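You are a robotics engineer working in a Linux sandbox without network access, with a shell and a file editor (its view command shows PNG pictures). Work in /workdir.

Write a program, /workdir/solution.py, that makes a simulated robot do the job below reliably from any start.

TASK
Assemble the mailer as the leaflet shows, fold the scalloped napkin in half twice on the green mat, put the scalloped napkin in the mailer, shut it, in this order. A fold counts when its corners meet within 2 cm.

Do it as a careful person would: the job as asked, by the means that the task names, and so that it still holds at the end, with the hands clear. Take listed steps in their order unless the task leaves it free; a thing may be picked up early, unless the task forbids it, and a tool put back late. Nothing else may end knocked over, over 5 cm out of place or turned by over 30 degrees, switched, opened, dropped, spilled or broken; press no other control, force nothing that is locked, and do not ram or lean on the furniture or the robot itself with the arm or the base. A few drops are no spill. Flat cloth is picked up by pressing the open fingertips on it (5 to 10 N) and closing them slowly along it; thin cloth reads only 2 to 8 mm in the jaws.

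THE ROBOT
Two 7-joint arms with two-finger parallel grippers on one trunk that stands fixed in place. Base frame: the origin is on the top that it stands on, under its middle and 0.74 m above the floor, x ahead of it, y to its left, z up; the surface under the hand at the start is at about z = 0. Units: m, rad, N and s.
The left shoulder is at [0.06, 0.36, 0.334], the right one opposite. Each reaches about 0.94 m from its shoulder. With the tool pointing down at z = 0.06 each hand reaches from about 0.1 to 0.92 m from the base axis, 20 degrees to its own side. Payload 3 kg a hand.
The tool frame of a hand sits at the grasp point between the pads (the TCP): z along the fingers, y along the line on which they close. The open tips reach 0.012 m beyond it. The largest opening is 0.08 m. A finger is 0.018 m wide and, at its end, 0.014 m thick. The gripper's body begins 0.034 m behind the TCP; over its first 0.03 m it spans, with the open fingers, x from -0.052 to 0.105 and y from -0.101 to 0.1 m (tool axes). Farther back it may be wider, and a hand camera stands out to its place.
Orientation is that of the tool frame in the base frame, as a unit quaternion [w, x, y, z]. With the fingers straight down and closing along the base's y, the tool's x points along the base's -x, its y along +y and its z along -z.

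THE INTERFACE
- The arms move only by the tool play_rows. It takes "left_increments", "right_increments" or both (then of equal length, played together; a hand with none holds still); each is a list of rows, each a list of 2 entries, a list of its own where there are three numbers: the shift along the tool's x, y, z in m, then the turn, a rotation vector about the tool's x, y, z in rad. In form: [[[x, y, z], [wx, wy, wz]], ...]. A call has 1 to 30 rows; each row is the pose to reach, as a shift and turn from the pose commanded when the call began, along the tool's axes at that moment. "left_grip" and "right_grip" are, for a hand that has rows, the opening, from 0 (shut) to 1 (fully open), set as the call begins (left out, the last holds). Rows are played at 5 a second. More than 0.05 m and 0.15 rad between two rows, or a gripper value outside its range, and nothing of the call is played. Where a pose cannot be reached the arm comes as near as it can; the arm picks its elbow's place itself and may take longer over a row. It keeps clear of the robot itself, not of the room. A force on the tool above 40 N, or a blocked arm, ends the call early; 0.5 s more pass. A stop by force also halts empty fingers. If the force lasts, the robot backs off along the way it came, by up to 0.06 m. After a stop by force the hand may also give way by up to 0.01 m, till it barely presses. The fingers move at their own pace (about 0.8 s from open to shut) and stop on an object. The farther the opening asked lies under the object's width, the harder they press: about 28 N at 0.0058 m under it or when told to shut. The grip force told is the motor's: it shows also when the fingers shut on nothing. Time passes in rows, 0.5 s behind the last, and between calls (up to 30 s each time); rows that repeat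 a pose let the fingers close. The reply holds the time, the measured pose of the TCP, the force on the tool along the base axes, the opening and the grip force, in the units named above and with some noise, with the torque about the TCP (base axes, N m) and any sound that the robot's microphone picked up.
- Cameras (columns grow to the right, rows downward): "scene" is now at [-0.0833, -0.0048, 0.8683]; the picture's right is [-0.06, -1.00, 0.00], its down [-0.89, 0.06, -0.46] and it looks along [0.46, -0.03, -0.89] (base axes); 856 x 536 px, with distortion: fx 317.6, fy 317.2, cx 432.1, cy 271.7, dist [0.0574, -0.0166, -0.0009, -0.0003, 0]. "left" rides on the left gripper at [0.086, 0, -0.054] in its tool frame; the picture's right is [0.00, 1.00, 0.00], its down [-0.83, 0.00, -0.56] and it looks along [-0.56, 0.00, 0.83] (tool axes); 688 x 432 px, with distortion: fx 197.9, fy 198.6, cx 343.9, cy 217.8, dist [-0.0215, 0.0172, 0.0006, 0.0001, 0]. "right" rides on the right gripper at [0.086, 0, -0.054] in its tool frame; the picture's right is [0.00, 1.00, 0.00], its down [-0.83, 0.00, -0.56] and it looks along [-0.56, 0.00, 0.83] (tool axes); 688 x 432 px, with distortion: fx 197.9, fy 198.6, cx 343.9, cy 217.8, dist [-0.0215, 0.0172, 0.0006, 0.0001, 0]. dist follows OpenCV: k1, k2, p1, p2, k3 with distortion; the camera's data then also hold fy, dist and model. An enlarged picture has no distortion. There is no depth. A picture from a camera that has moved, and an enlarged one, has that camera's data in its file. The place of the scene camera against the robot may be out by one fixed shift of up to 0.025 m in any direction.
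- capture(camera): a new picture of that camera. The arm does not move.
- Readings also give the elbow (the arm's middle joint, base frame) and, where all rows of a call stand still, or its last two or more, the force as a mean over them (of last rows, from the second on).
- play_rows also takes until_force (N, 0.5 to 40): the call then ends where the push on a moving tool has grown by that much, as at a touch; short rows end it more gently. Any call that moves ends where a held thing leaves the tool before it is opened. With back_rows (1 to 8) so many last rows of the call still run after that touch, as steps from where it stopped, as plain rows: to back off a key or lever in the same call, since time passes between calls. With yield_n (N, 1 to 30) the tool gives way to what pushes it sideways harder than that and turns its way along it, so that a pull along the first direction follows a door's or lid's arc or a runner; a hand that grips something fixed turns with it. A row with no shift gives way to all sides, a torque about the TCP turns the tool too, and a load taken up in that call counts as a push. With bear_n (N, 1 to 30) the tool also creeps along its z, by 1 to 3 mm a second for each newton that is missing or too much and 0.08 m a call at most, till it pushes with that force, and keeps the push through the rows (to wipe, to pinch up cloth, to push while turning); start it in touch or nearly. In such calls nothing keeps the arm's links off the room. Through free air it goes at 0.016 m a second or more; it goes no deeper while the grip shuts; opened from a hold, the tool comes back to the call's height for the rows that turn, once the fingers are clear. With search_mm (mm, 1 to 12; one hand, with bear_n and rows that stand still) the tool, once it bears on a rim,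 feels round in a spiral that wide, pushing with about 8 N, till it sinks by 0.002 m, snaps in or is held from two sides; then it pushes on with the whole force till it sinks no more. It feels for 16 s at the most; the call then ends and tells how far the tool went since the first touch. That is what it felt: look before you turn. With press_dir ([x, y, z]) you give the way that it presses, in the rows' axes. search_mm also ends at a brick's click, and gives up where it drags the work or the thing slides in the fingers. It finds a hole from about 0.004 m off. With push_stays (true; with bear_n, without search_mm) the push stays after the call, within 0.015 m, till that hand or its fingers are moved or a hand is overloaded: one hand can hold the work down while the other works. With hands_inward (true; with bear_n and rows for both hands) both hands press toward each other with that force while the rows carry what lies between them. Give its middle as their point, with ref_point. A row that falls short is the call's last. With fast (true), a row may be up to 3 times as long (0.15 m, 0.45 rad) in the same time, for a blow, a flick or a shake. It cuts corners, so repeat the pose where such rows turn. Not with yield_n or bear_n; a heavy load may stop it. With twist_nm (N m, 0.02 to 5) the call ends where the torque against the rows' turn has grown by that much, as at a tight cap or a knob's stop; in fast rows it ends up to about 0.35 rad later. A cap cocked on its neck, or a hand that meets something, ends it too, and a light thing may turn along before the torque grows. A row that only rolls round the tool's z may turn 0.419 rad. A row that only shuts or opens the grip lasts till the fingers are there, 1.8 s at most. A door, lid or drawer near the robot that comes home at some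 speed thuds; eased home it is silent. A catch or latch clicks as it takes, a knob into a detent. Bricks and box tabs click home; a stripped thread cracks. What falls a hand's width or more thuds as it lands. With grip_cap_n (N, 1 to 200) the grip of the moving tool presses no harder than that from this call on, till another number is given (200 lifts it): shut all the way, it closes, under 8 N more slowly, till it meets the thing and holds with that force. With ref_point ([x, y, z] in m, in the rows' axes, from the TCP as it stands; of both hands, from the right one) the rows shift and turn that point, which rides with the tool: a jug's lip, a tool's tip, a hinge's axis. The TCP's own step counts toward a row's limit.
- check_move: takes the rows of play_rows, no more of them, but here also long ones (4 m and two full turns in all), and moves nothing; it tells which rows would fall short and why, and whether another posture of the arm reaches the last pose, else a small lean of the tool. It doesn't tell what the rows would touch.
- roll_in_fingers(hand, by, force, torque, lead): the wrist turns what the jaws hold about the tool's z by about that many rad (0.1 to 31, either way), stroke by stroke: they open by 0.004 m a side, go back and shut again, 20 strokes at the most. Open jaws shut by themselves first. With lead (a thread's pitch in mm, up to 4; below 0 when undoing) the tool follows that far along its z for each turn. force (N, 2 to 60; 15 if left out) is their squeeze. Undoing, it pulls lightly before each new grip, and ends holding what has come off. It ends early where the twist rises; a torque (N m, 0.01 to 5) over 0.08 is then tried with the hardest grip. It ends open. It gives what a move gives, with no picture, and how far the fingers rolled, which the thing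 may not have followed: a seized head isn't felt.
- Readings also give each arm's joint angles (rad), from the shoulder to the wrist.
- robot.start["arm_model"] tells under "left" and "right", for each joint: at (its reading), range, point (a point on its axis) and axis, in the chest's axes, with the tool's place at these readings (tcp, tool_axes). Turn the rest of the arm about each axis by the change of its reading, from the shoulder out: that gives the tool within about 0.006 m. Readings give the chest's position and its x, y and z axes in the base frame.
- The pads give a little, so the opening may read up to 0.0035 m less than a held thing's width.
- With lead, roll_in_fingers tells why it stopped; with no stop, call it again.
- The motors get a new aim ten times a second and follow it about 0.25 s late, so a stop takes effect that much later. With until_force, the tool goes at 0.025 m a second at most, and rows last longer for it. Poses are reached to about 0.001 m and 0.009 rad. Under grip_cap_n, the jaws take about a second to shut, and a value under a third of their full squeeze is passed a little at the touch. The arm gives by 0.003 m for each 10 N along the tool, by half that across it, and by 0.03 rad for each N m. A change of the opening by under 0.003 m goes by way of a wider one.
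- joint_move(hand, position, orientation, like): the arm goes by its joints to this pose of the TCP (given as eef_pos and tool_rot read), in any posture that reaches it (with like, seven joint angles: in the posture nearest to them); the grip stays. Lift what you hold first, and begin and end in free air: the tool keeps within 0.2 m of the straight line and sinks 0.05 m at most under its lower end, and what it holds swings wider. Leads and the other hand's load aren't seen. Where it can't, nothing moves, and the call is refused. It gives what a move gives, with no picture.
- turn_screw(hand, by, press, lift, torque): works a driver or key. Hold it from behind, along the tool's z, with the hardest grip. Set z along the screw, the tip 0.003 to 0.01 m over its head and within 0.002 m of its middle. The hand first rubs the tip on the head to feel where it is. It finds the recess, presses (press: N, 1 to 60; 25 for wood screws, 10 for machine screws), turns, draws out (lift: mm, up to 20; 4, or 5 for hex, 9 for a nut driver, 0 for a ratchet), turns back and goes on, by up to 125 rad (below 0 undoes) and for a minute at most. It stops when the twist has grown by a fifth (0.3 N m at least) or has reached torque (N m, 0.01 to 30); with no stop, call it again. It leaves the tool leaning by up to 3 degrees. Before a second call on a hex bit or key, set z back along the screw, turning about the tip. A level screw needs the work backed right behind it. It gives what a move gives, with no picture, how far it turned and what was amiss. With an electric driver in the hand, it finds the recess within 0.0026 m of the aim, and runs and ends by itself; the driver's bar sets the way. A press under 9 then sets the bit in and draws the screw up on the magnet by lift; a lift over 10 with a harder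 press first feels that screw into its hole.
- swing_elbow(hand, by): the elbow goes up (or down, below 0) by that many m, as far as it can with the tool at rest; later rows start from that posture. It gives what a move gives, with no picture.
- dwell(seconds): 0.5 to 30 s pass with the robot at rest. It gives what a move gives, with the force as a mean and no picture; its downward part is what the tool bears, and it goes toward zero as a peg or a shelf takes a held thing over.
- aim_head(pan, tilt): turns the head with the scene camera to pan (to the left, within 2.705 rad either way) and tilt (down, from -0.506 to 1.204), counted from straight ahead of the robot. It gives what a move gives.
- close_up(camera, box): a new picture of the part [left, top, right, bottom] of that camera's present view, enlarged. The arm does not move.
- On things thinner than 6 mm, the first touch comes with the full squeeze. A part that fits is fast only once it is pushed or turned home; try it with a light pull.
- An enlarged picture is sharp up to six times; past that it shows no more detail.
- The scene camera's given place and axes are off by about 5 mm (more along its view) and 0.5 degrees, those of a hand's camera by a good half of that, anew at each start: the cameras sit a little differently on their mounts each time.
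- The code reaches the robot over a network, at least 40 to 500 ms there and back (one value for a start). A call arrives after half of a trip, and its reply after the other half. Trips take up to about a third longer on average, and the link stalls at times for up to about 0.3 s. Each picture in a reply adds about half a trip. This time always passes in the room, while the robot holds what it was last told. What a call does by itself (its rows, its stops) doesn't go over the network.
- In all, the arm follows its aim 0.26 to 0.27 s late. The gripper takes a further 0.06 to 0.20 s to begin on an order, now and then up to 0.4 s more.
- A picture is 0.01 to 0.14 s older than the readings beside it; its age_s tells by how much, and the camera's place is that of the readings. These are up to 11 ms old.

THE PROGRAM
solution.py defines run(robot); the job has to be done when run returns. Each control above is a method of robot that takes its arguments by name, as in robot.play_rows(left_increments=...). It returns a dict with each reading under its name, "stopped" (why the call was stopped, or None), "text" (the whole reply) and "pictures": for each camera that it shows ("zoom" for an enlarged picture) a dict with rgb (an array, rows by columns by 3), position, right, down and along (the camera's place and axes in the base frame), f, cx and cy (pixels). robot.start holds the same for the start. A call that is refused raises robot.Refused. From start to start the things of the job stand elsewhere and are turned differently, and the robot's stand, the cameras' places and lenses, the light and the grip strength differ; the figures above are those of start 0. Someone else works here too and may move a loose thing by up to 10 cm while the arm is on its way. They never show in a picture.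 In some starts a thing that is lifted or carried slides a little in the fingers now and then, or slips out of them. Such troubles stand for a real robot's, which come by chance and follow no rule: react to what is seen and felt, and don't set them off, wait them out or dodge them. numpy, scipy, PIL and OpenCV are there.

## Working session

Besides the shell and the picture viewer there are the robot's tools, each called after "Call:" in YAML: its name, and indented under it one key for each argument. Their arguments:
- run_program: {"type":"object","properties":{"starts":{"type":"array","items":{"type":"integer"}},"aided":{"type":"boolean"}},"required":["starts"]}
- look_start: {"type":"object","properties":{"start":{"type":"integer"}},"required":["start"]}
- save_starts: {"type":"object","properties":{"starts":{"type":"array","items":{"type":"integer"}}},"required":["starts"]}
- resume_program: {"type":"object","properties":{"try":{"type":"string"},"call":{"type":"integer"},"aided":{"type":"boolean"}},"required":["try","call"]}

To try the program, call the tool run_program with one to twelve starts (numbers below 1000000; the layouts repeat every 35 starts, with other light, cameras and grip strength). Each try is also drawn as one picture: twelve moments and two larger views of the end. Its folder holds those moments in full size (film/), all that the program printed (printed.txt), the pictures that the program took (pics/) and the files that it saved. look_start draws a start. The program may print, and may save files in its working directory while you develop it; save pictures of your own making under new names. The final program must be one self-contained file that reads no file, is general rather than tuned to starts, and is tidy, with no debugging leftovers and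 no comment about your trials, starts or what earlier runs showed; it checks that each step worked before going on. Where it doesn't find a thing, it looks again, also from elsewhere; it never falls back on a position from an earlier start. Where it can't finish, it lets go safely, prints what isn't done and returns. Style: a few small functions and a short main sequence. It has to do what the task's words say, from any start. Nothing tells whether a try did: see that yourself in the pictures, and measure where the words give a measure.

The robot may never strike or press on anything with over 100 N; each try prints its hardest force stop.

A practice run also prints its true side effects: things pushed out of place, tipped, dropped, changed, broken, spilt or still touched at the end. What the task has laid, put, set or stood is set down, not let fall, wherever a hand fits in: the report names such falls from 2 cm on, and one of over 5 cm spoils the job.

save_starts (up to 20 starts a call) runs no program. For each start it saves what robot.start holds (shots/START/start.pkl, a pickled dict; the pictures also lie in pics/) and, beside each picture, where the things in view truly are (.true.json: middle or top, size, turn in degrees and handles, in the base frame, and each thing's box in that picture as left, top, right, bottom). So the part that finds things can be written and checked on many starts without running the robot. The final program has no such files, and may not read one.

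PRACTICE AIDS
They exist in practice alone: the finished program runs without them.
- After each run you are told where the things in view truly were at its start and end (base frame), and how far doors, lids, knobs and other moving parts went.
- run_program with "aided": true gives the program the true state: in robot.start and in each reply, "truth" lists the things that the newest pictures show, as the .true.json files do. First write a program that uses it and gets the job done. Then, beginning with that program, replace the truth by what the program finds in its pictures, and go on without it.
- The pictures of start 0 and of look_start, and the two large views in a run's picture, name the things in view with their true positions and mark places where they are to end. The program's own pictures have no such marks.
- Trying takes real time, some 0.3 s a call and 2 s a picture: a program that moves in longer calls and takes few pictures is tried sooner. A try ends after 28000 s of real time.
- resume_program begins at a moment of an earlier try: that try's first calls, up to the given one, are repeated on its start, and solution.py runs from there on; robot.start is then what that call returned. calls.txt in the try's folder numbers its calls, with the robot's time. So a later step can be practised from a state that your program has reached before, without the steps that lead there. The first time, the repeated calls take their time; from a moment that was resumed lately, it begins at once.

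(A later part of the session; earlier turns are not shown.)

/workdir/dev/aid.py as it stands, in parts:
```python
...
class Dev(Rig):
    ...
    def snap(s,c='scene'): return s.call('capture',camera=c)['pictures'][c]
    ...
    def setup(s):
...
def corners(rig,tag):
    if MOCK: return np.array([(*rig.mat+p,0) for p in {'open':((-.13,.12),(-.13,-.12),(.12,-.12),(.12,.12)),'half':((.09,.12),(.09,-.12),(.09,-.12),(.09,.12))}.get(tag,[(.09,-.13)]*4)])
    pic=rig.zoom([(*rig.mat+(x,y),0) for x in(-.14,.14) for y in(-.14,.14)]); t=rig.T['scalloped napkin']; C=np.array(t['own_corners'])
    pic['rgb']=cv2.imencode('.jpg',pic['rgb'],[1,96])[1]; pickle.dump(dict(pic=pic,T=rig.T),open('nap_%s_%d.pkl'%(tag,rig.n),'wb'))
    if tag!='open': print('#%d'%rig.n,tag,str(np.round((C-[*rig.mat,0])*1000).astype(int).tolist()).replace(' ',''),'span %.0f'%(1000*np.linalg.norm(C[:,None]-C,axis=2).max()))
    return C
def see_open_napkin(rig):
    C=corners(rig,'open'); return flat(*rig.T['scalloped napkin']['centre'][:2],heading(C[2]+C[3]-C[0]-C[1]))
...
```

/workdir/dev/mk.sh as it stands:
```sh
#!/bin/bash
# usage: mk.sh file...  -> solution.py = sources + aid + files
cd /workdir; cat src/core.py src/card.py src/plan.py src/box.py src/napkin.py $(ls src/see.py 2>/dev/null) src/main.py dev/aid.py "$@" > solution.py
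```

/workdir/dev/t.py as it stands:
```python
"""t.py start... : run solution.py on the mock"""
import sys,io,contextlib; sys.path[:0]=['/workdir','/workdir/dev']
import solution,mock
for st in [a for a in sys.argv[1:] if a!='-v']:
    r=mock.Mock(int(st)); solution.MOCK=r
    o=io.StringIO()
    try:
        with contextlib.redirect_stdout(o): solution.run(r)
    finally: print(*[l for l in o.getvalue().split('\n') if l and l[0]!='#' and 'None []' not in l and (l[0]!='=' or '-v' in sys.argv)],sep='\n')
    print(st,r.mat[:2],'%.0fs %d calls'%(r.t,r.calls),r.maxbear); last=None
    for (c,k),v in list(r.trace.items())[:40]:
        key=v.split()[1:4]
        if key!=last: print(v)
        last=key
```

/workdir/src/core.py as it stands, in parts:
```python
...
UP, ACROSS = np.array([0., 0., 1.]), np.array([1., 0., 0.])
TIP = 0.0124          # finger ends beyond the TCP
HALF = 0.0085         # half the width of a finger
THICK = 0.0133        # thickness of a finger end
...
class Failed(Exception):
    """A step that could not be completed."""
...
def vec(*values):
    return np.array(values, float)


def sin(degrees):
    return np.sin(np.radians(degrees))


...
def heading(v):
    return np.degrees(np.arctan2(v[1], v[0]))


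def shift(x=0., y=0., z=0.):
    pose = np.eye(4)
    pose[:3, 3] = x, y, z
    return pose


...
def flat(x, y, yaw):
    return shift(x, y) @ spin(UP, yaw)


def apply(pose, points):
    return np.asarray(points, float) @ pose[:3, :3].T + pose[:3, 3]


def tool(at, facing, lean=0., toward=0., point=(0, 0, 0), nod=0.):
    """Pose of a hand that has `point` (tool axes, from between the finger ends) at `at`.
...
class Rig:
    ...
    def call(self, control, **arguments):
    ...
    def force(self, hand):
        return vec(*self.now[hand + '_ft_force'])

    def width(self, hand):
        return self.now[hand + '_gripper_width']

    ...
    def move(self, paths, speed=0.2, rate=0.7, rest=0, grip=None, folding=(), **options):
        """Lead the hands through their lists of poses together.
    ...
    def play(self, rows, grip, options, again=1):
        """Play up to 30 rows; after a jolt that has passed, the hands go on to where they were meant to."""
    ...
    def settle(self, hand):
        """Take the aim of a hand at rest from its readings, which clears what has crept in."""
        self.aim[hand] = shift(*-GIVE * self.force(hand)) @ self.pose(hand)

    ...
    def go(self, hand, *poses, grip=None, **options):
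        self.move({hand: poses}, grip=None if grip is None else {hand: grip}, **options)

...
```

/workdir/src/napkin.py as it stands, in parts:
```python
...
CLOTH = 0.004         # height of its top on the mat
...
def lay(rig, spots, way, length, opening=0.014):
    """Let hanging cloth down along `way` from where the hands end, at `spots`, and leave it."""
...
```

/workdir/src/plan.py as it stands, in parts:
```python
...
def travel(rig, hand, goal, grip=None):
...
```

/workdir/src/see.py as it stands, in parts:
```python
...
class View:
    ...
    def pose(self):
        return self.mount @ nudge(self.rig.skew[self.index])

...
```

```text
r z-3.2/-0.1 F5 T0.03 STOP STOP2 w3.2 | #72 up [[2,-18,199],[2,-24,167],[5,-25,177],[0,-26,194]] span 33

#79 laid [[70,-73,32],[59,-73,4],[67,-76,14],[65,-82,25]] span 30
stops #68 pinch:7 #69 pinch:10

start 10: the program ran to its end; ended at 155 s after 81 calls; force stops 4, the hardest at 40 N; side effects: none; picture: runs/065_start10/film.png
truly, at the start (base frame, m): mailer middle [0.39, -0.248, 0.002], turned 137.0 degrees; scalloped napkin middle [0.366, 0.179, 0.003], its own corners [[0.237, 0.301, 0.004], [0.243, 0.056, 0.004], [0.49, 0.061, 0.004], [0.484, 0.305, 0.004]], 100% lying open; green mat top [0.37, 0.18, 0.003], turned -90.0 degrees; mailer inside top [0.388, -0.251, 0.003], turned 137.0 degrees; mailer leaflet middle [0.634, 0.227, 0.133], turned -87.0 degrees; mailer left outer wall middle [0.479, -0.332, 0.002], turned to 0.0 degrees (shut 90.0, open 0.0); mailer left wall top middle [0.499, -0.351, 0.002], turned to 0.0 degrees (shut 90.0, open 0.0); mailer left inner wall middle [0.519, -0.37, 0.002], turned to 0.0 degrees (shut 90.0, open 0.0); mailer left front ear middle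 [0.563, -0.261, 0.002], turned to -0.0 degrees (shut 90.0, open 0.0); mailer front wall middle [0.466, -0.168, 0.002], turned to 0.0 degrees (shut 90.0, open 0.0); mailer left back ear middle [0.412, -0.42, 0.002], turned to 0.0 degrees (shut 90.0, open 0.0); mailer back wall middle [0.314, -0.329, 0.002], turned to -0.0 degrees (shut 90.0, open 0.0); mailer right outer wall middle [0.301, -0.164, 0.002], turned to 0.0 degrees (shut 90.0, open 0.0); seal block middle [0.465, 0.475, 0.025], turned -90.0 degrees; round seal middle [0.437, 0.475, 0.05], turned -90.0 degrees; mailer right front ear middle [0.368, -0.077, 0.002], turned to -0.0 degrees (shut 90.0, open 0.0)
truly, at the end (base frame, m): mailer middle [0.39, -0.248, 0.002], turned 137.0 degrees; scalloped napkin middle [0.405, 0.145, 0.009], its own corners [[0.465, 0.116, 0.025], [0.459, 0.086, 0.004], [0.468, 0.083, 0.004], [0.454, 0.085, 0.016]], 25% lying open; green mat top [0.37, 0.18, 0.003], turned -90.0 degrees; mailer inside top [0.388, -0.251, 0.003], turned 137.0 degrees; mailer front wall middle [0.466, -0.168, 0.002], turned to 0.0 degrees (shut 90.0, open 0.0); round seal middle [0.437, 0.475, 0.05], turned -90.0 degrees; mailer left outer wall middle [0.479, -0.332, 0.002], turned to 0.0 degrees (shut 90.0, open 0.0); mailer right outer wall middle [0.301, -0.164, 0.002], turned to 0.0 degrees (shut 90.0, open 0.0); mailer left front ear middle [0.563, -0.261, 0.002], turned to -0.0 degrees (shut 90.0, open 0.0); mailer back wall middle [0.314, -0.329, 0.002], turned to -0.0 degrees (shut 90.0, open 0.0); mailer right front ear middle [0.368, -0.077, 0.002], turned to -0.0 degrees (shut 90.0, open 0.0); mailer left wall top middle [0.499, -0.351, 0.002], turned to 0.0 degrees (shut 90.0,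 open 0.0); seal block middle [0.465, 0.475, 0.025], turned -90.0 degrees; mailer right wall top middle [0.282, -0.145, 0.002], turned to 0.0 degrees (shut 90.0, open 0.0); teal hemmed napkin middle [0.294, 0.486, 0.002], its own corners [[0.229, 0.543, 0.001], [0.228, 0.538, 0.002], [0.233, 0.539, 0.003], [0.234, 0.541, 0.003]], 27% lying open; mailer left inner wall middle [0.519, -0.37, 0.002], turned to 0.0 degrees (shut 90.0, open 0.0)
truly, parts that move: mailer left outer wall turns from 90 (shut) to 0 (open) degrees: 0 at the start, 0 to 0 on the way, 0 at the end; mailer left wall top turns from 90 (shut) to 0 (open) degrees: 0 at the start, 0 to 0 on the way, 0 at the end; mailer left inner wall turns from 90 (shut) to 0 (open) degrees: 0 at the start, 0 to 0 on the way, 0 at the end; mailer left front ear turns from 90 (shut) to 0 (open) degrees: -0 at the start, -0 to -0 on the way, -0 at the end; mailer front wall turns from 90 (shut) to 0 (open) degrees: 0 at the start, 0 to 0 on the way, 0 at the end; mailer left back ear turns from 90 (shut) to 0 (open) degrees: 0 at the start, 0 to 0 on the way, 0 at the end; mailer back wall turns from 90 (shut) to 0 (open) degrees: -0 at the start, -0 to -0 on the way, -0 at the end; mailer right outer wall turns from 90 (shut) to 0 (open) degrees: 0 at the start, 0 to 0 on the way, 0 at the end
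variant ('L', 'I', 36, 1.3, 30, 1, 0, 0)
r z-2.1/-0.1 F8 T-0.01 w1.5 | STOP STOP2 w0.0 | l z-1.9/0.0 F9 T0.08 w1.7 | 
#40 half [[93,123,4],[91,-120,4],[94,-122,5],[93,122,5]] span 245
l z-2.5/-0.4 F9 T0.06 STOP w3.1 | 
#57 held [[93,-77,16],[95,-112,4],[98,-112,5],[91,-73,21]] span 43
#64 quarter [[88,-82,14],[95,-112,4],[98,-112,5],[83,-119,10]] span 38
r z-0.6/1.1 F5 T0.15 w2.0 | 
#80 laid [[95,-64,25],[89,-94,4],[98,-97,4],[84,-95,16]] span 39
stops #21 touch:3 #22 touch:3 #23 pinch:10 #53 pinch:6

start 22: the program ran to its end; ended at 136 s after 73 calls; force stops 4, the hardest at 40 N; side effects: none; picture: runs/065_start22/film.png
truly, at the start (base frame, m): mailer middle [0.241, -0.179, 0.002], turned -144.0 degrees; scalloped napkin middle [0.366, 0.279, 0.003], its own corners [[0.237, 0.401, 0.004], [0.243, 0.156, 0.004], [0.49, 0.161, 0.004], [0.484, 0.405, 0.004]], 100% lying open; green mat top [0.37, 0.28, 0.003], turned -90.0 degrees; mailer inside top [0.244, -0.182, 0.003], turned -144.0 degrees; mailer leaflet middle [0.637, 0.284, 0.133], turned -89.0 degrees; mailer left back ear middle [0.414, -0.188, 0.002], turned to 0.0 degrees (shut 90.0, open 0.0); mailer left lid wing middle [0.458, -0.299, 0.002], turned to 0.0 degrees (shut 90.0, open 0.0); mailer left inner wall middle [0.384, -0.075, 0.002], turned to 0.0 degrees (shut 90.0, open 0.0); round seal middle [0.437, 0.575, 0.05], turned -90.0 degrees; mailer left wall top middle [0.362, -0.091, 0.002], turned to 0.0 degrees (shut 90.0, open 0.0); seal block middle [0.465, 0.575, 0.025], turned -90.0 degrees; mailer left outer wall middle [0.34, -0.107, 0.002], turned to 0.0 degrees (shut 90.0, open 0.0); mailer lid middle [0.371, -0.356, 0.002], turned to 0.0 degrees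 (shut 90.0, open 0.0); mailer back wall middle [0.306, -0.268, 0.002], turned to -0.0 degrees (shut 90.0, open 0.0); mailer tuck flap middle [0.433, -0.441, 0.002], turned to 0.0 degrees (shut 90.0, open 0.0); mailer left front ear middle [0.285, -0.012, 0.002], turned to -0.0 degrees (shut 90.0, open 0.0)
truly, at the end (base frame, m): mailer middle [0.241, -0.179, 0.002], turned -144.0 degrees; scalloped napkin middle [0.383, 0.271, 0.016], its own corners [[0.462, 0.285, 0.013], [0.431, 0.215, 0.004], [0.441, 0.207, 0.008], [0.462, 0.288, 0.012]], 23% lying open; green mat top [0.37, 0.28, 0.003], turned -90.0 degrees; mailer inside top [0.244, -0.182, 0.003], turned -144.0 degrees; mailer left inner wall middle [0.384, -0.075, 0.002], turned to 0.0 degrees (shut 90.0, open 0.0); mailer left wall top middle [0.362, -0.091, 0.002], turned to 0.0 degrees (shut 90.0, open 0.0); mailer left back ear middle [0.414, -0.188, 0.002], turned to 0.0 degrees (shut 90.0, open 0.0); mailer left outer wall middle [0.34, -0.107, 0.002], turned to 0.0 degrees (shut 90.0, open 0.0); round seal middle [0.437, 0.575, 0.05], turned -90.0 degrees; seal block middle [0.465, 0.575, 0.025], turned -90.0 degrees; teal hemmed napkin middle [0.294, 0.586, 0.002], its own corners [[0.229, 0.643, 0.001], [0.228, 0.638, 0.002], [0.233, 0.639, 0.003], [0.234, 0.641, 0.003]], 27% lying open; mailer left front ear middle [0.285, -0.012, 0.002], turned to -0.0 degrees (shut 90.0, open 0.0); mailer left lid wing middle [0.458, -0.299, 0.002], turned to 0.0 degrees (shut 90.0, open 0.0); mailer back wall middle [0.306, -0.268, 0.002], turned to -0.0 degrees (shut 90.0, open 0.0); purple hemmed napkin middle [0.454, 0.731, 0.002], its own corners [[0.391, 0.791, 0.001], [0.39, 0.785, 0.002], [0.395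, 0.786, 0.003], [0.395, 0.788, 0.003]], 27% lying open; green hemmed napkin middle [0.289, 0.746, 0.002], its own corners [[0.231, 0.81, 0.001], [0.229, 0.804, 0.002], [0.234, 0.805, 0.003], [0.235, 0.807, 0.003]], 27% lying open
truly, parts that move: mailer left back ear turns from 90 (shut) to 0 (open) degrees: 0 at the start, 0 to 0 on the way, 0 at the end; mailer left lid wing turns from 90 (shut) to 0 (open) degrees: 0 at the start, 0 to 0 on the way, 0 at the end; mailer left inner wall turns from 90 (shut) to 0 (open) degrees: 0 at the start, 0 to 0 on the way, 0 at the end; mailer left wall top turns from 90 (shut) to 0 (open) degrees: 0 at the start, 0 to 0 on the way, 0 at the end; mailer left outer wall turns from 90 (shut) to 0 (open) degrees: 0 at the start, 0 to 0 on the way, 0 at the end; mailer lid turns from 90 (shut) to 0 (open) degrees: 0 at the start, 0 to 0 on the way, 0 at the end; mailer back wall turns from 90 (shut) to 0 (open) degrees: -0 at the start, -0 to -0 on the way, -0 at the end; mailer tuck flap turns from 90 (shut) to 0 (open) degrees: 0 at the start, 0 to 0 on the way, 0 at the end
variant ('L', 'C', 16, 0, 30, 0, 60, 18)
r z-1.2/0.0 F3 T0.03 w1.5 | STOP w1.7 | 
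#31 half [[94,123,4],[97,-122,4],[96,-124,5],[94,120,5]] span 247
l z-1.7/-0.1 F7 T-0.20 STOP w2.2 | 
#45 held [[89,-116,9],[99,-117,4],[101,-116,4],[89,-116,13]] span 15
#51 quarter [[84,-121,13],[99,-117,4],[101,-116,4],[80,-123,22]] span 29
r z-1.3/0.1 F3 T0.13 STOP w1.7 | #65 up [[95,-10,9],[-2,-20,176],[-3,-19,180],[97,-5,9]] span 199

#72 laid [[92,5,13],[61,-65,4],[71,-73,8],[92,8,12]] span 84
stops #18 touch:3 #20 touch:3 #41 pinch:6 #61 pinch:7
```

```bash
cd /workdir
cat dev/nv.py; python3 dev/nv.py 065 half,held,quarter,laid 0 9 22 10
```

```text
"""nv.py RUN tag,tag [starts]: sheet of napkin pictures"""
import sys; sys.path.insert(0,'/workdir/dev')
from vl import *
ims=[]; tags=sys.argv[2].split(',')
for run in sorted(glob.glob('/workdir/runs/%s_start*'%sys.argv[1]),key=lambda r:int(r.split('start')[-1])):
    st=run.split('start')[-1]
    if sys.argv[3:] and st not in sys.argv[3:]: continue
    for t in tags:
        for f in sorted(glob.glob(run+'/nap_%s_*.pkl'%t)):
            d=pickle.load(open(f,'rb')); p=d['pic']; im=cv2.imdecode(p['rgb'],1); c=np.array(d['T']['scalloped napkin']['centre'])
            L=(c-p['position'])@np.c_[p['right'],p['down'],p['along']]; u=np.r_[p['cx'],p['cy']]+p['f']*L[:2]/L[2]; h=int(p['f']/L[2]*(.15 if t in('half','open') else .105))
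            im=cv2.getRectSubPix(im,(2*h,int(1.7*h)),tuple(map(float,u))); ims.append((np.uint8(255*(im/im.max())**1.1),st+' '+t))
sheet(ims,6,250,213)
```

View /tmp/a.png

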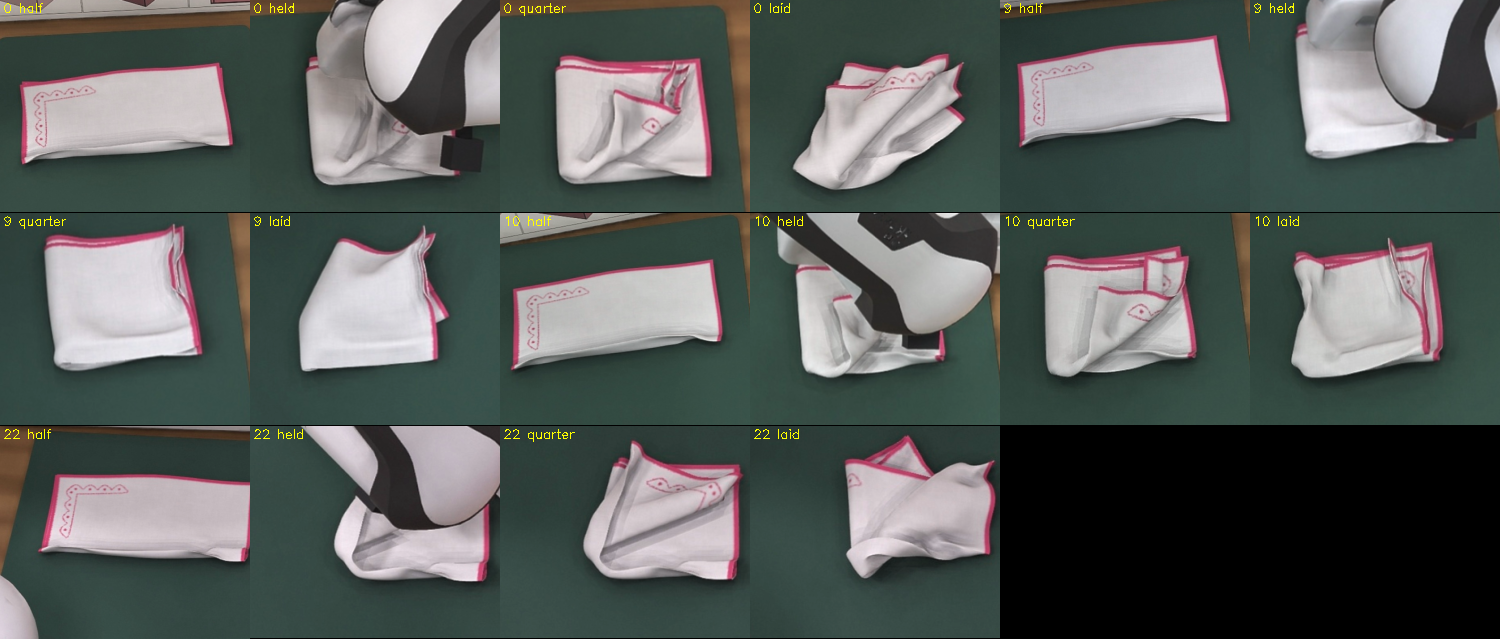

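```bash
cd /workdir; sed -i 's/sheet(ims,6,250,213)/sheet(ims,4,375,319)/; s/else .105))/else .125))/' dev/nv.py; python3 dev/nv.py 065 quarter 1 2 3 4 5 6 7 8
```

```text
(no output)
```

View /tmp/a.png

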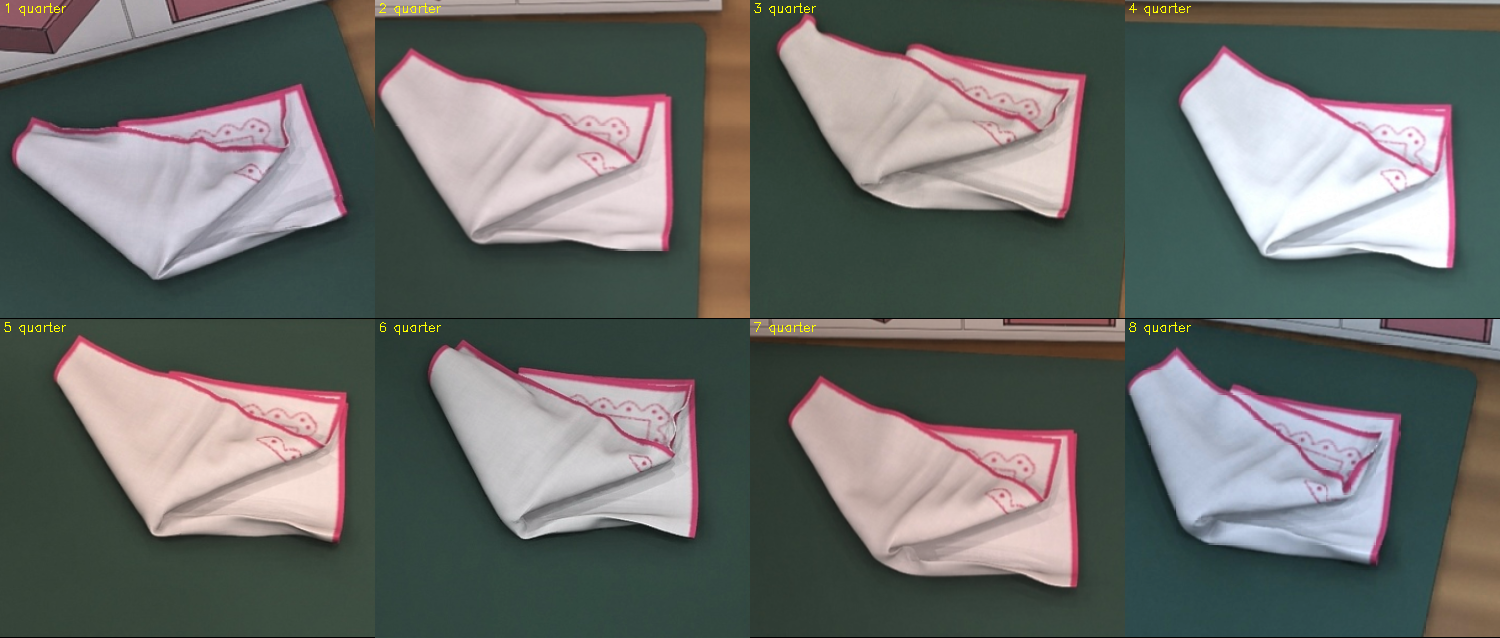

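```bash
cd /workdir; sed -n 25,36p runs/065_start4/calls.txt | cut -c1-150; cat > dev/n13.py <<'E'
def level(rig,hand,spot):
    """aim corrected for the orientation error"""
    rig.go(hand,shift(z=.004)@spot,speed=.05,rest=3); P=rig.pose(hand); print('tilt err %.2f'%np.degrees(np.arcsin(P[2,1])-np.arcsin(spot[2,1])),end=' ')
def touch(rig,hand,spot,newtons):
    rig.go(hand,shift(z=.003)@spot,speed=.05,rest=2); rig.settle(hand); free=rig.force(hand)[2]; z=.0005
    for n in range(7):
        rig.go(hand,shift(z=z)@spot,speed=.01,rest=2); push=rig.force(hand)[2]-free
        if push>.8*newtons: break
        z-=np.clip((newtons-push)*.0003,.0005,.0012)
def state(r,h):
    P=r.pose(h); w=r.width(h); tq=vec(*r.now[h+'_torque'])@P[:3,0]
    print('  w%.1f F%.0f T%.2f tilt%.2f z'%(1000*w,r.force(h)[2],tq,np.degrees(np.arcsin(P[2,1]))),np.round(1000*apply(P,[(0,y,TIP) for y in(-w/2-THICK,-w/2,w/2,w/2+THICK)])[:,2],2))
def shot(r,h,tag):
    r.call('close_up',camera=h,box=[264,215,424,315]); state(r,h)
def scoop(r,h,F,w,c,tilt,slide):
    spot=F@tool((c,0,.0043),270,tilt,180,(0,-w/2*0,0)); travel(r,h,shift(z=.02)@spot,w); touch(r,h,spot,7); low=r.aim[h]; shot(r,h,'')
    for t in(.25,.5,.7,.85,1):
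        try: r.play({h:[shift(*t*slide*w/2*F[:3,0])@low]*3},{h:max(.001,(1-t)*w)},{},0)
        except Failed: print('STOP')
        shot(r,h,'')
    r.go(h,shift(z=.012)@r.aim[h],grip=0,rest=2); shot(r,h,'')
    r.go(h,shift(z=-.006)@r.aim[h],grip=.03,rest=2); r.go(h,shift(z=.04)@r.aim[h])
@guarded
def run(r):
    r.setup(); C=corners(r,'half'); A,B=C[[0,3]].mean(0),C[[1,2]].mean(0)
    scoop(r,'right',flat(*A[:2],heading(B-A))@shift(y=-.05),.044,.009,0,0)
    scoop(r,'right',flat(*B[:2],heading(A-B))@shift(y=.05),.036,.012,1.5,1)
    r.call('aim_head',pan=0,tilt=-.5)
E
dev/mk.sh dev/n13.py; python3 -c "
import numpy as np
p=np.array([0,0,.0124])-[.086,0,-.054]; print(343.9,217.8+198*(p@[-.83,0,-.56])/(p@[-.56,0,.83]), 198*.04/(p@[-.56,0,.83]))"
```

```text
25 46.0 s play_rows
26 47.6 s play_rows
27 51.3 s joint_move
28 52.1 s play_rows
29 54.8 s joint_move
30 55.6 s play_rows
31 55.7 s close_up
32 57.0 s play_rows
33 59.7 s joint_move
34 60.6 s play_rows
35 61.6 s play_rows
36 62.9 s play_rows
343.9 283.3628631187543 76.69068092028817
```

```bash
cd /workdir; sed -i 's/box=\[264,215,424,315\]/box=[254,215,434,335]/' dev/n13.py; dev/mk.sh dev/n13.py
```

```text
(no output)
```

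Call:
resume_program:
  try: "065_start4"
  call: 31
  aided: true

```text
start 4: the program ran to its end; ended at 107 s after 48 calls; force stops 0; side effects: none; picture: runs/066_start4/film.png
truly, at the start (base frame, m): mailer middle [0.274, -0.28, 0.002], turned -156.0 degrees; scalloped napkin middle [0.316, 0.129, 0.003], its own corners [[0.187, 0.251, 0.004], [0.193, 0.006, 0.004], [0.44, 0.011, 0.004], [0.434, 0.255, 0.004]], 100% lying open; green mat top [0.32, 0.13, 0.003], turned -90.0 degrees; mailer inside top [0.275, -0.283, 0.003], turned -156.0 degrees; mailer leaflet middle [0.594, 0.118, 0.133], turned -89.0 degrees; mailer left lid wing middle [0.46, -0.443, 0.002], turned to 0.0 degrees (shut 90.0, open 0.0); mailer left back ear middle [0.44, -0.325, 0.002], turned to 0.0 degrees (shut 90.0, open 0.0); mailer left inner wall middle [0.435, -0.208, 0.002], turned to 0.0 degrees (shut 90.0, open 0.0); mailer left wall top middle [0.411, -0.219, 0.002], turned to 0.0 degrees (shut 90.0, open 0.0); mailer lid middle [0.362, -0.48, 0.002], turned to 0.0 degrees (shut 90.0, open 0.0); mailer left outer wall middle [0.386, -0.23, 0.002], turned to 0.0 degrees (shut 90.0, open 0.0); mailer back wall middle [0.318, -0.381, 0.002], turned to -0.0 degrees (shut 90.0, open 0.0); mailer tuck flap middle [0.405, -0.577, 0.002], turned to 0.0 degrees (shut 90.0, open 0.0); mailer left front ear middle [0.352, -0.125, 0.002], turned to -0.0 degrees (shut 90.0, open 0.0); mailer right lid wing middle [0.269, -0.528, 0.002], turned to 0.0 degrees (shut 90.0, open 0.0)
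truly, at the end (base frame, m): mailer middle [0.274, -0.28, 0.002], turned -156.0 degrees; scalloped napkin middle [0.359, 0.145, 0.005], its own corners [[0.408, 0.269, 0.004], [0.419, 0.025, 0.004], [0.423, 0.028, 0.004], [0.408, 0.271, 0.004]], 49% lying open; green mat top [0.32, 0.13, 0.003], turned -90.0 degrees; mailer inside top [0.275, -0.283, 0.003], turned -156.0 degrees; mailer left front ear middle [0.352, -0.125, 0.002], turned to -0.0 degrees (shut 90.0, open 0.0); round seal middle [0.387, 0.425, 0.05], turned -90.0 degrees; mailer leaflet middle [0.594, 0.118, 0.133], turned -89.0 degrees; seal block middle [0.415, 0.425, 0.025], turned -90.0 degrees; mailer left inner wall middle [0.435, -0.208, 0.002], turned to 0.0 degrees (shut 90.0, open 0.0); mailer front wall middle [0.229, -0.179, 0.002], turned to 0.0 degrees (shut 90.0, open 0.0); mailer left wall top middle [0.411, -0.219, 0.002], turned to 0.0 degrees (shut 90.0, open 0.0); mailer left outer wall middle [0.386, -0.23, 0.002], turned to 0.0 degrees (shut 90.0, open 0.0); teal hemmed napkin middle [0.244, 0.436, 0.002], its own corners [[0.179, 0.493, 0.001], [0.178, 0.488, 0.002], [0.183, 0.489, 0.003], [0.184, 0.491, 0.003]], 27% lying open; purple hemmed napkin middle [0.404, 0.581, 0.002], its own corners [[0.341, 0.641, 0.001], [0.34, 0.635, 0.002], [0.345, 0.636, 0.003], [0.345, 0.638, 0.003]], 27% lying open; mailer left back ear middle [0.44, -0.325, 0.002], turned to 0.0 degrees (shut 90.0, open 0.0); mailer right front ear middle [0.107, -0.234, 0.002], turned to -0.0 degrees (shut 90.0, open 0.0)
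truly, parts that move: mailer left lid wing turns from 90 (shut) to 0 (open) degrees: 0 at the start, 0 to 0 on the way, 0 at the end; mailer left back ear turns from 90 (shut) to 0 (open) degrees: 0 at the start, 0 to 0 on the way, 0 at the end; mailer left inner wall turns from 90 (shut) to 0 (open) degrees: 0 at the start, 0 to 0 on the way, 0 at the end; mailer left wall top turns from 90 (shut) to 0 (open) degrees: 0 at the start, 0 to 0 on the way, 0 at the end; mailer lid turns from 90 (shut) to 0 (open) degrees: 0 at the start, 0 to 0 on the way, 0 at the end; mailer left outer wall turns from 90 (shut) to 0 (open) degrees: 0 at the start, 0 to 0 on the way, 0 at the end; mailer back wall turns from 90 (shut) to 0 (open) degrees: -0 at the start, -0 to -0 on the way, -0 at the end; mailer tuck flap turns from 90 (shut) to 0 (open) degrees: 0 at the start, 0 to 0 on the way, 0 at the end
#2 half [[94,123,4],[95,-122,4],[96,-122,4],[92,122,5]] span 245
  w43.9 F7 T0.18 tilt-0.34 z [4.41 4.33 4.07 3.99]
  w33.0 F6 T0.17 tilt-0.46 z [4.44 4.33 4.07 3.96]
  w21.1 F6 T0.12 tilt-0.34 z [4.44 4.36 4.24 4.16]
  w13.0 F6 T0.11 tilt-0.34 z [4.52 4.44 4.36 4.28]
STOP
  w7.3 F1 T0.04 tilt-0.34 z [4.7  4.62 4.58 4.5 ]
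  w2.8 F6 T-0.04 tilt0.34 z [4.11 4.19 4.21 4.29]
  w2.8 F-0 T-0.04 tilt0.23 z [12.74 12.79 12.81 12.86]
  w36.1 F8 T0.04 tilt-1.83 z [5.11 4.68 3.53 3.1 ]
  w26.5 F10 T0.10 tilt-1.95 z [4.71 4.26 3.36 2.91]
  w17.2 F8 T0.05 tilt-1.60 z [4.82 4.45 3.96 3.59]
  w10.8 F10 T0.04 tilt-1.72 z [4.77 4.37 4.04 3.65]
  w5.5 F9 T-0.03 tilt-1.72 z [4.69 4.29 4.12 3.72]
  w1.5 F10 T-0.04 tilt-1.72 z [4.83 4.43 4.38 3.98]
  w1.5 F-0 T0.01 tilt-1.72 z [13.53 13.13 13.08 12.68]
stops #18 scoop:3
```

```bash
cd /workdir; ls runs/066_start4/pics | grep -v json | tail -20; python3 dev/m.py r066_start4 5 300 'pics/*zoom*.png' 2>&1 | tail -3; cat dev/m.py
```

```text
040_zoom.png
041_scene.png
042_zoom.png
053_zoom.png
055_zoom.png
058_zoom.png
060_zoom.png
062_zoom.png
065_zoom.png
067_zoom.png
080_zoom.png
082_zoom.png
084_zoom.png
086_zoom.png
089_zoom.png
091_zoom.png
093_zoom.png
  File "/workdir/dev/m.py", line 16, in <module>
    h=max(i.height for i in ims); W=Image.new('RGB',(cols*w,h*((len(ims)+cols-1)//cols)))
ValueError: max() iterable argument is empty
import sys,glob,re,os
from PIL import Image,ImageDraw
# m.py [rNN[_start]] cols width pattern... -> /tmp/a.png
a=sys.argv[1:]
runs=sorted(glob.glob('/workdir/runs/*'),key=lambda d:int(os.path.basename(d).split('_')[0]))
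ds=runs[-1:]
if a[0].startswith('r'):
    n,*st=a[0][1:].split('_'); ds=[r for r in runs if int(os.path.basename(r).split('_')[0])==int(n) and (not st or r.split('start')[-1] in st)]; a=a[1:]
cols,w=int(a[0]),int(a[1]); fs=[]
for d in ds:
  for p in a[2:]:
    p,*sl=p.split('@'); f=sorted(glob.glob(f'{d}/{p}' if '/' in p or p.endswith('.png') else f'{d}/pics/*{p}*.png'))
    fs+=eval('f[%s]'%sl[0]) if sl else f
ims=[Image.open(f).convert('RGB') for f in fs]
ims=[i.resize((w,int(i.height*w/i.width)),Image.LANCZOS) for i in ims]
h=max(i.height for i in ims); W=Image.new('RGB',(cols*w,h*((len(ims)+cols-1)//cols)))
for k,(i,f) in enumerate(zip(ims,fs)):
    i=i.point(lambda v:255*(v/255)**0.75); ImageDraw.Draw(i).text((3,3),f.split('start')[-1].split('/')[0]+' '+os.path.basename(f),fill=(255,255,0)); W.paste(i,((k%cols)*w,(k//cols)*h))
W.save('/tmp/a.png'); print(ds[0],len(fs))
```

```bash
cd /workdir; python3 dev/m.py r066_4 5 320 'pics/*zoom*.png@-14:'
```

```text
/workdir/runs/066_start4 14
```

View /tmp/a.png

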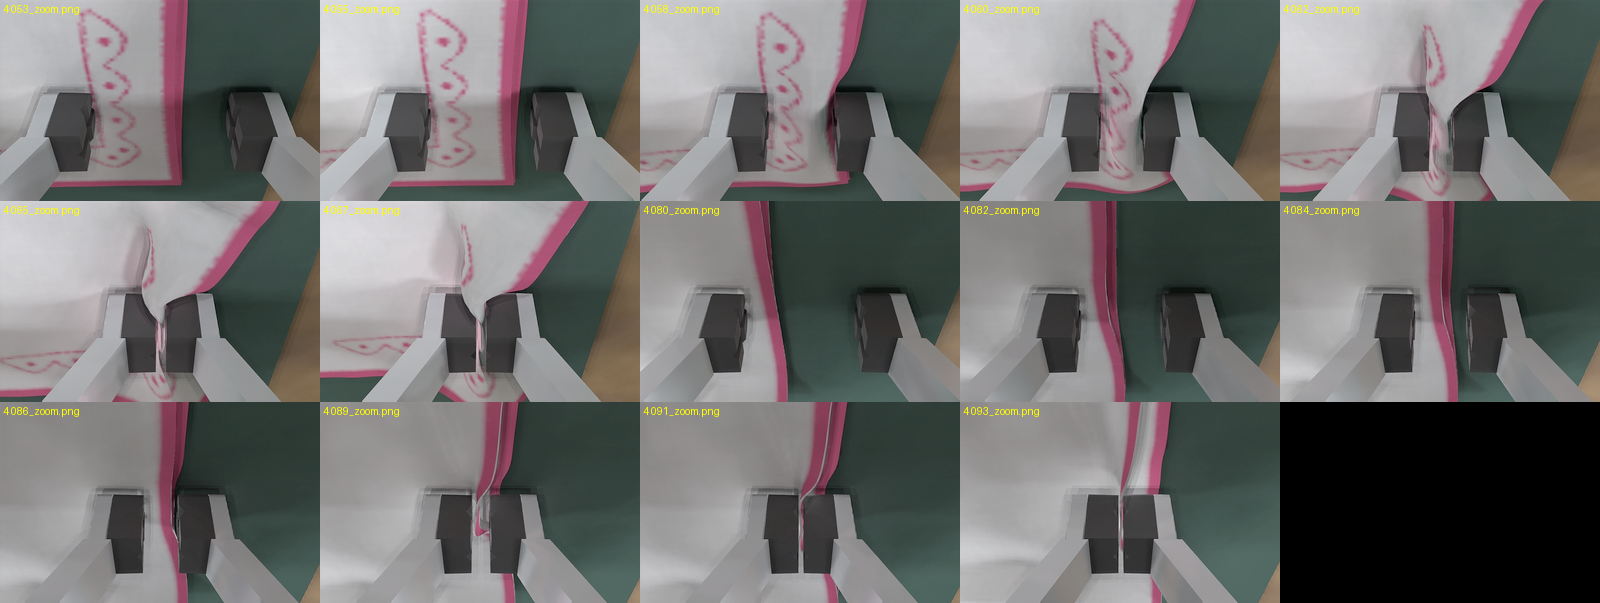

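```bash
cd /workdir
cat > dev/n14.py <<'E'
def touch(rig,hand,spot,newtons):
    rig.go(hand,shift(z=.003)@spot,speed=.05,rest=2); rig.settle(hand); free=rig.force(hand)[2]; z=.0005
    for n in range(7):
        rig.go(hand,shift(z=z)@spot,speed=.01,rest=2); push=rig.force(hand)[2]-free
        if push>.8*newtons: break
        z-=np.clip((newtons-push)*.0003,.0005,.0012)
    print('F%.0f T%.2f t%.1f'%(push,vec(*rig.now[hand+'_torque'])@rig.pose(hand)[:3,0],np.degrees(np.arcsin(rig.pose(hand)[2,1]))),end=' ')
def gather(rig,hand,spot,opening,newtons,slide,steps):
    rig.go(hand,shift(z=.008)@spot,grip=opening,speed=.05,grip_cap_n=200); side=slide*opening/2*spot[:3,1]
    try: touch(rig,hand,spot,newtons); low=rig.aim[hand]
    except Failed: print('S',end=' '); low=shift(z=-.001)@spot
    if steps:
        for t in np.linspace(0,1,int(opening/steps)+1)[1:]:
            try: rig.play({hand:[shift(*t*side+UP*.0008*((1-t)*opening<.012))@low]*2},{hand:max(.001,(1-t)*opening)},{},0)
            except Failed: print('s%.0f'%(1000*(1-t)*opening),end=' ')
    else:
        try: rig.play({hand:[low]*8},{hand:0},{'grip_cap_n':14},0)
        except Failed:
            print('s',end=' ')
            try: rig.play({hand:[shift(z=-.0004)@rig.aim[hand]]*4},{hand:0},{},0)
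            except Failed: print('s2',end=' ')
    end=shift(*side)@spot
    rig.go(hand,shift(z=.002)@end,shift(z=.005)@end,speed=.03,rest=2,grip=0,grip_cap_n=200)
    print('w%.1f'%(1000*rig.width(hand)),end=' | '); return rig.width(hand)
def pinch(rig,hand,spot,opening,newtons=4,slide=0,steps=0):
    for attempt in range(4):
        if .0005<gather(rig,hand,spot,opening,newtons,slide,steps)<.012: return
    raise Failed('pinch')
def hang(r,spots,way,L):
    r.move({h:[shift(*(a*way+z*UP))@p for a,z in[(0,.03),(.3*L,.8*L),(L+.01,L+.03)]] for h,p in spots.items()},speed=.1,rest=4)
def away(r,h):
    travel(r,h,tool((.42,r.mat[1]-.40,.2),190) if h=='right' else tool((.36,r.mat[1]+.33,.25),150))
def flip(r,h,A,B,d,tilt,sym,inset=.05):
    span=np.linalg.norm((B-A)[:2]); F=flat(*A[:2],heading(B-A))@shift(y=-inset); w=d+.005+.008*sym
    for attempt in range(3):
        spot=F@tool((d,0,.0044),270,tilt,180,(0,-w/2,0)); x0=d-w/2*sym
        if not attempt: travel(r,h,shift(z=.02)@spot,w)
        if .0024<gather(r,h,spot,w,6,-1.*(not sym),.006)<.005: break
        r.go(h,F@tool((x0-.008,0,.008),270),grip=.024,rest=3); r.go(h,shift(z=.03)@r.aim[h]); r.call('close_up',camera=h,box=[224,195,464,355])
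        d,tilt,sym=.04,1.3,0; w=.046
    else: return
    if sym:
        B=corners(r,'slid')[[1,2]].mean(0); span=np.linalg.norm((B-A)[:2]); F=flat(*A[:2],heading(B-A))@shift(y=-inset)
    short=d+.002
    P=lambda along,z,lean=0,f=270:F@tool((along,0,z+THICK*sin(lean)),f,lean,0)
    r.go(h,*[P(x0+t*(span-short-x0),CLOTH*(1+t)+z,lean) for t,z,lean in((0,.009,0),(.06,.025,0),(.25,.048,6),(.5,.056,16),(.75,.044,26),(.92,.02,30),(1,.002,30))],speed=.08,rest=1)
    e=span-short
    r.go(h,P(e+.008,.012,20),P(e+.016,.012,5),grip=.04,rest=3,speed=.03,rate=.4)
    r.go(h,shift(z=.035)@r.aim[h],speed=.06); print(); corners(r,'rel')
    G=F@shift(y=inset-.012); Q=lambda along,z:G@tool((along,0,z),270)
    r.go(h,Q(span-.055,.035),grip=0); r.go(h,Q(span-.055,.0095),Q(span-.03,.0085),Q(span-.004,.008),Q(span-.004,.0045),speed=.04,rest=4); r.go(h,Q(span-.004,.03),speed=.05)
    away(r,h)
@guarded
def run(r):
    try: trial(r)
    finally: r.call('aim_head',pan=0,tilt=-.5); r.snap()
def trial(r):
    r.setup(); key=min(VAR,key=lambda k:abs(k-heading(r.box[:,0])%360))
    d,tilt,sym,carry=V=VAR[key]; print('variant',V); h='right'
    nap=see_open_napkin(r); far,left=nap[:3,0],nap[:3,1]; L=.105
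    spots={hand:nap@tool((0,.085*side,CLOTH),90*side,nod=15,point=(HALF,0,0)) for hand,side in(('right',-1),('left',1))}
    for k,p in spots.items(): travel(r,k,shift(z=.02)@p,.024)
    for k,p in spots.items(): pinch(r,k,p,.024)
    hang(r,spots,far,L); lay(r,spots,far,L); print()
    away(r,'left')
    C=corners(r,'half')
    if np.linalg.norm(C[0]-C[3])>.04: return
    A,B=C[[0,3]].mean(0),C[[1,2]].mean(0); A[1]=C[[0,3],1].max()
    flip(r,h,A,B,d/1000,tilt,sym)
    C=corners(r,'quarter')
    if np.linalg.norm(C[:,None]-C,axis=2).max()>.06: return
    F=flat(*C[[1,2]].mean(0)[:2],0); at,w,slide=carry
    p=F@tool((-.05,at/1000,.0055),180); travel(r,'right',shift(z=.02)@p,w/1000); pinch(r,'right',p,w/1000,5,slide,.006)
    p=shift(y=slide*w/2000)@p
    r.go('right',shift(z=.02)@p,shift(0,-.03,.085)@p,shift(0,-.1,.15)@p,speed=.1,rest=2); print(); corners(r,'up'); lay(r,{'right':shift(y=-.02,z=.003)@p},vec(0,-1,0),.095)
    away(r,'right'); corners(r,'laid')
_a,_b,_c=(110,44,0),(116,30,0),(120,30,-1)
VAR={133:(34,0,1,_a),114:(34,0,1,_b),70:(34,0,1,_c),82:(34,1.3,0,_a),204:(34,1.3,0,_b),181:(34,1.3,0,_c),
     84:(42,1.1,0,_a),118:(42,1.1,0,_b),87:(42,1.1,0,_c),120:(34,0,0,_a),137:(34,0,0,_b),216:(34,0,0,_c)}
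E
dev/mk.sh dev/n14.py; timeout 500 python3 dev/t.py 0 4 22 2>&1 | cut -c1-220 | tail -30; python3 - <<'E'
exec(open('/workdir/src/core.py').read().split('class Rig')[0])
print(tool((0,0,0),180)[:3,:3].round(2)); F=flat(0,0,-90); s=F@tool((.034,0,.0044),270,1.3,180,(0,-.02,0)); print(apply(s,[(0,-.02,TIP),(0,.02,TIP)]), s[:3,1])
E
```

```text
stops
0 [0.37 0.08] 201s 121 calls 0
variant (34, 1.3, 0, (116, 30, 0))
F0 T0.00 t0.0 w2.0 | F0 T0.00 t0.0 w2.0 | 
F0 T0.00 t-1.3 w2.0 | F0 T0.00 t-1.3 w2.0 | F0 T0.00 t-1.3 w2.0 | F0 T0.00 t0.0 w2.0 | 
stops
4 [0.32 0.13] 197s 117 calls 0
!6 trial>travel>travel l pole -0.015 [0.32 0.21 0.04] q[-0.9 -1.   1.9  2.9  1.9  1.1 -2.3]
!18 trial>pinch>gather l pole -0.019 [0.32 0.21 0.03] q[-1.  -1.   1.9  2.9  1.9  1.1 -2.3]
!19 trial>pinch>gather>touch l pole -0.024 [0.32 0.21 0.02] q[-1.  -1.   1.9  2.9  2.   1.1 -2.4]
variant (34, 0, 0, (120, 30, -1))
F0 T0.00 t-0.0 w2.0 | F0 T0.00 t-0.0 w2.0 | 
F0 T0.00 t-0.0 w2.0 | F0 T0.00 t-1.3 w2.0 | F0 T0.00 t-1.3 w2.0 | F0 T0.00 t0.0 w2.0 | 
stops
22 [0.37 0.28] 196s 117 calls 0
!37 trial>flip>travel>travel r reach -0.028 [0.41 0.39 0.04] q[ 1.1  1.5  0.   0.3 -0.   1.3  1.1]
!38 trial>flip>gather r reach -0.026 [0.41 0.39 0.03] q[ 1.1  1.5  0.   0.3 -0.   1.3  1.1]
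!39 trial>flip>gather>touch r reach -0.028 [0.41 0.39 0.02] q[ 1.1  1.5  0.   0.3 -0.   1.3  1.1]
!47 trial>flip>gather r reach -0.060 [0.41 0.38 0.01] q[ 1.1  1.5  0.   0.4 -0.   1.3  1.1]
!47 trial>flip>gather r table -0.063 [0.41 0.38 0.01] q[ 1.1  1.7  0.   0.3 -0.   1.4  1.1]
!48 trial>flip>gather r reach -0.023 [0.41 0.38 0.01] q[ 1.1  1.5  0.   0.4 -0.   1.2  1.1]
!48 trial>flip>gather r table -0.043 [0.41 0.38 0.01] q[ 1.1  1.6  0.   0.4 -0.   1.3  1.1]
!49 trial>flip>gather r reach -0.043 [0.41 0.38 0.01] q[ 1.1  1.4  0.   0.6 -0.   1.1  1.1]
!49 trial>flip>gather r table -0.012 [0.41 0.38 0.01] q[ 1.1  1.6  0.   0.4 -0.   1.3  1.1]
!50 trial>flip>gather r reach -0.059 [0.41 0.37 0.01] q[ 1.1  1.6  0.   0.4 -0.   1.3  1.1]
!54 trial>flip r reach -0.020 [0.41 0.37 0.02] q[ 1.1  1.6  0.   0.2 -0.   1.3  1.1]
!56 trial>flip>gather r reach -0.029 [0.41 0.38 0.04] q[ 1.1  1.4 -0.   0.5 -0.   1.2  1.1]
!57 trial>flip>gather>touch r reach -0.030 [0.41 0.38 0.02] q[ 1.1  1.5 -0.   0.3  0.   1.3  1.1]
!65 trial>flip>gather r reach -0.026 [0.41 0.38 0.01] q[ 1.1  1.5 -0.   0.4  0.   1.3  1.1]
!76 trial>flip>gather>touch r reach -0.187 [0.41 0.38 0.02] q[ 1.1  1.3 -0.   0.5  0.   1.1  1.1]
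[[-1.  0.  0.]
 [ 0.  1.  0.]
 [ 0.  0. -1.]]
[[ 7.54951657e-18 -3.40000000e-02  4.40000000e-03]
 [ 7.55054181e-18  5.98970437e-03  3.49250666e-03]] [ 2.56309443e-20  9.99742609e-01 -2.26873336e-02]
```

```bash
cd /workdir; sed -i "s/print('variant',V); h='right'/h=HANDS[key not in(70,181,87,216,118,137)]; print('variant',V,h)/; s/^    away(r,'left')$/    away(r,other(h))/" dev/n14.py; sed -i "s/^    C=corners(r,'half')/    away(r,h); C=corners(r,'half')/" dev/n14.py; dev/mk.sh dev/n14.py; timeout 500 python3 dev/t.py 2 8 22 7 3 2>&1 | cut -c1-160 | grep -v "^F0\|^stops" | tail -30
```

```text
FAILED the right hand has no clear way
8 [0.37 0.23] 158s 96 calls 0
variant (34, 0, 0, (120, 30, -1)) left
FAILED the right hand has no clear way
22 [0.37 0.28] 156s 95 calls 0
variant (42, 1.1, 0, (116, 30, 0)) left
     route spare right -0.020 away [ 0.42  -0.27   0.212]
7 [0.32 0.13] 201s 120 calls 0
!6 trial>travel>travel l pole -0.015 [0.32 0.21 0.04] q[-0.9 -1.   1.9  2.9  1.9  1.1 -2.3]
!18 trial>pinch>gather l pole -0.019 [0.32 0.21 0.03] q[-1.  -1.   1.9  2.9  1.9  1.1 -2.3]
!19 trial>pinch>gather>touch l pole -0.024 [0.32 0.21 0.02] q[-1.  -1.   1.9  2.9  2.   1.1 -2.4]
!98 trial>travel>travel>swing_to arms -0.008 [0.36 0.22 0.05] q[ 1.4  0.3 -0.7  2.8  1.   0.2 -0.2]
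!99 trial>travel>travel arms -0.042 [0.36 0.22 0.05] q[ 1.4  0.3 -0.7  2.8  1.   0.2 -0.2]
!100 trial>pinch>gather arms -0.041 [0.36 0.22 0.05] q[ 1.4  0.3 -0.7  2.8  1.   0.2 -0.2]
!101 trial>pinch>gather>touch arms -0.038 [0.36 0.22 0.05] q[ 1.4  0.3 -0.7  2.8  1.   0.2 -0.2]
!102 trial>pinch>gather>touch arms -0.039 [0.36 0.22 0.05] q[ 1.4  0.3 -0.7  2.8  1.   0.2 -0.2]
!103 trial>pinch>gather>touch arms -0.040 [0.36 0.22 0.05] q[ 1.4  0.3 -0.7  2.8  1.   0.2 -0.2]
!104 trial>pinch>gather>touch arms -0.041 [0.36 0.22 0.05] q[ 1.4  0.3 -0.7  2.8  1.   0.2 -0.2]
!105 trial>pinch>gather>touch arms -0.042 [0.36 0.22 0.05] q[ 1.4  0.3 -0.7  2.8  1.   0.2 -0.2]
!106 trial>pinch>gather>touch arms -0.043 [0.36 0.22 0.05] q[ 1.4  0.3 -0.7  2.8  1.   0.2 -0.2]
!108 trial>pinch>gather>touch arms -0.044 [0.36 0.22 0.05] q[ 1.4  0.3 -0.7  2.8  1.   0.2 -0.2]
!109 trial>pinch>gather arms -0.044 [0.36 0.22 0.05] q[ 1.4  0.3 -0.7  2.8  1.   0.2 -0.2]
!114 trial>pinch>gather arms -0.041 [0.36 0.22 0.05] q[ 1.4  0.3 -0.7  2.8  1.   0.2 -0.2]
!115 trial arms -0.042 [0.36 0.22 0.05] q[ 1.4  0.3 -0.7  2.8  1.   0.2 -0.2]
!116 trial>lay arms -0.003 [0.36 0.22 0.05] q[ 1.4  0.3 -0.7  2.8  1.   0.2 -0.2]
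!117 trial>lay arms -0.031 [0.36 0.22 0.05] q[ 1.4  0.3 -0.7  2.8  1.   0.2 -0.2]
!118 trial>lay arms -0.041 [0.36 0.22 0.05] q[ 1.4  0.3 -0.7  2.8  1.   0.2 -0.2]
!119 trial>away>travel>travel>swing_to arms -0.030 [0.36 0.22 0.05] q[ 1.4  0.3 -0.7  2.8  1.   0.2 -0.2]
variant (34, 1.3, 0, (110, 44, 0)) right
3 [0.37 0.18] 201s 121 calls 0
```

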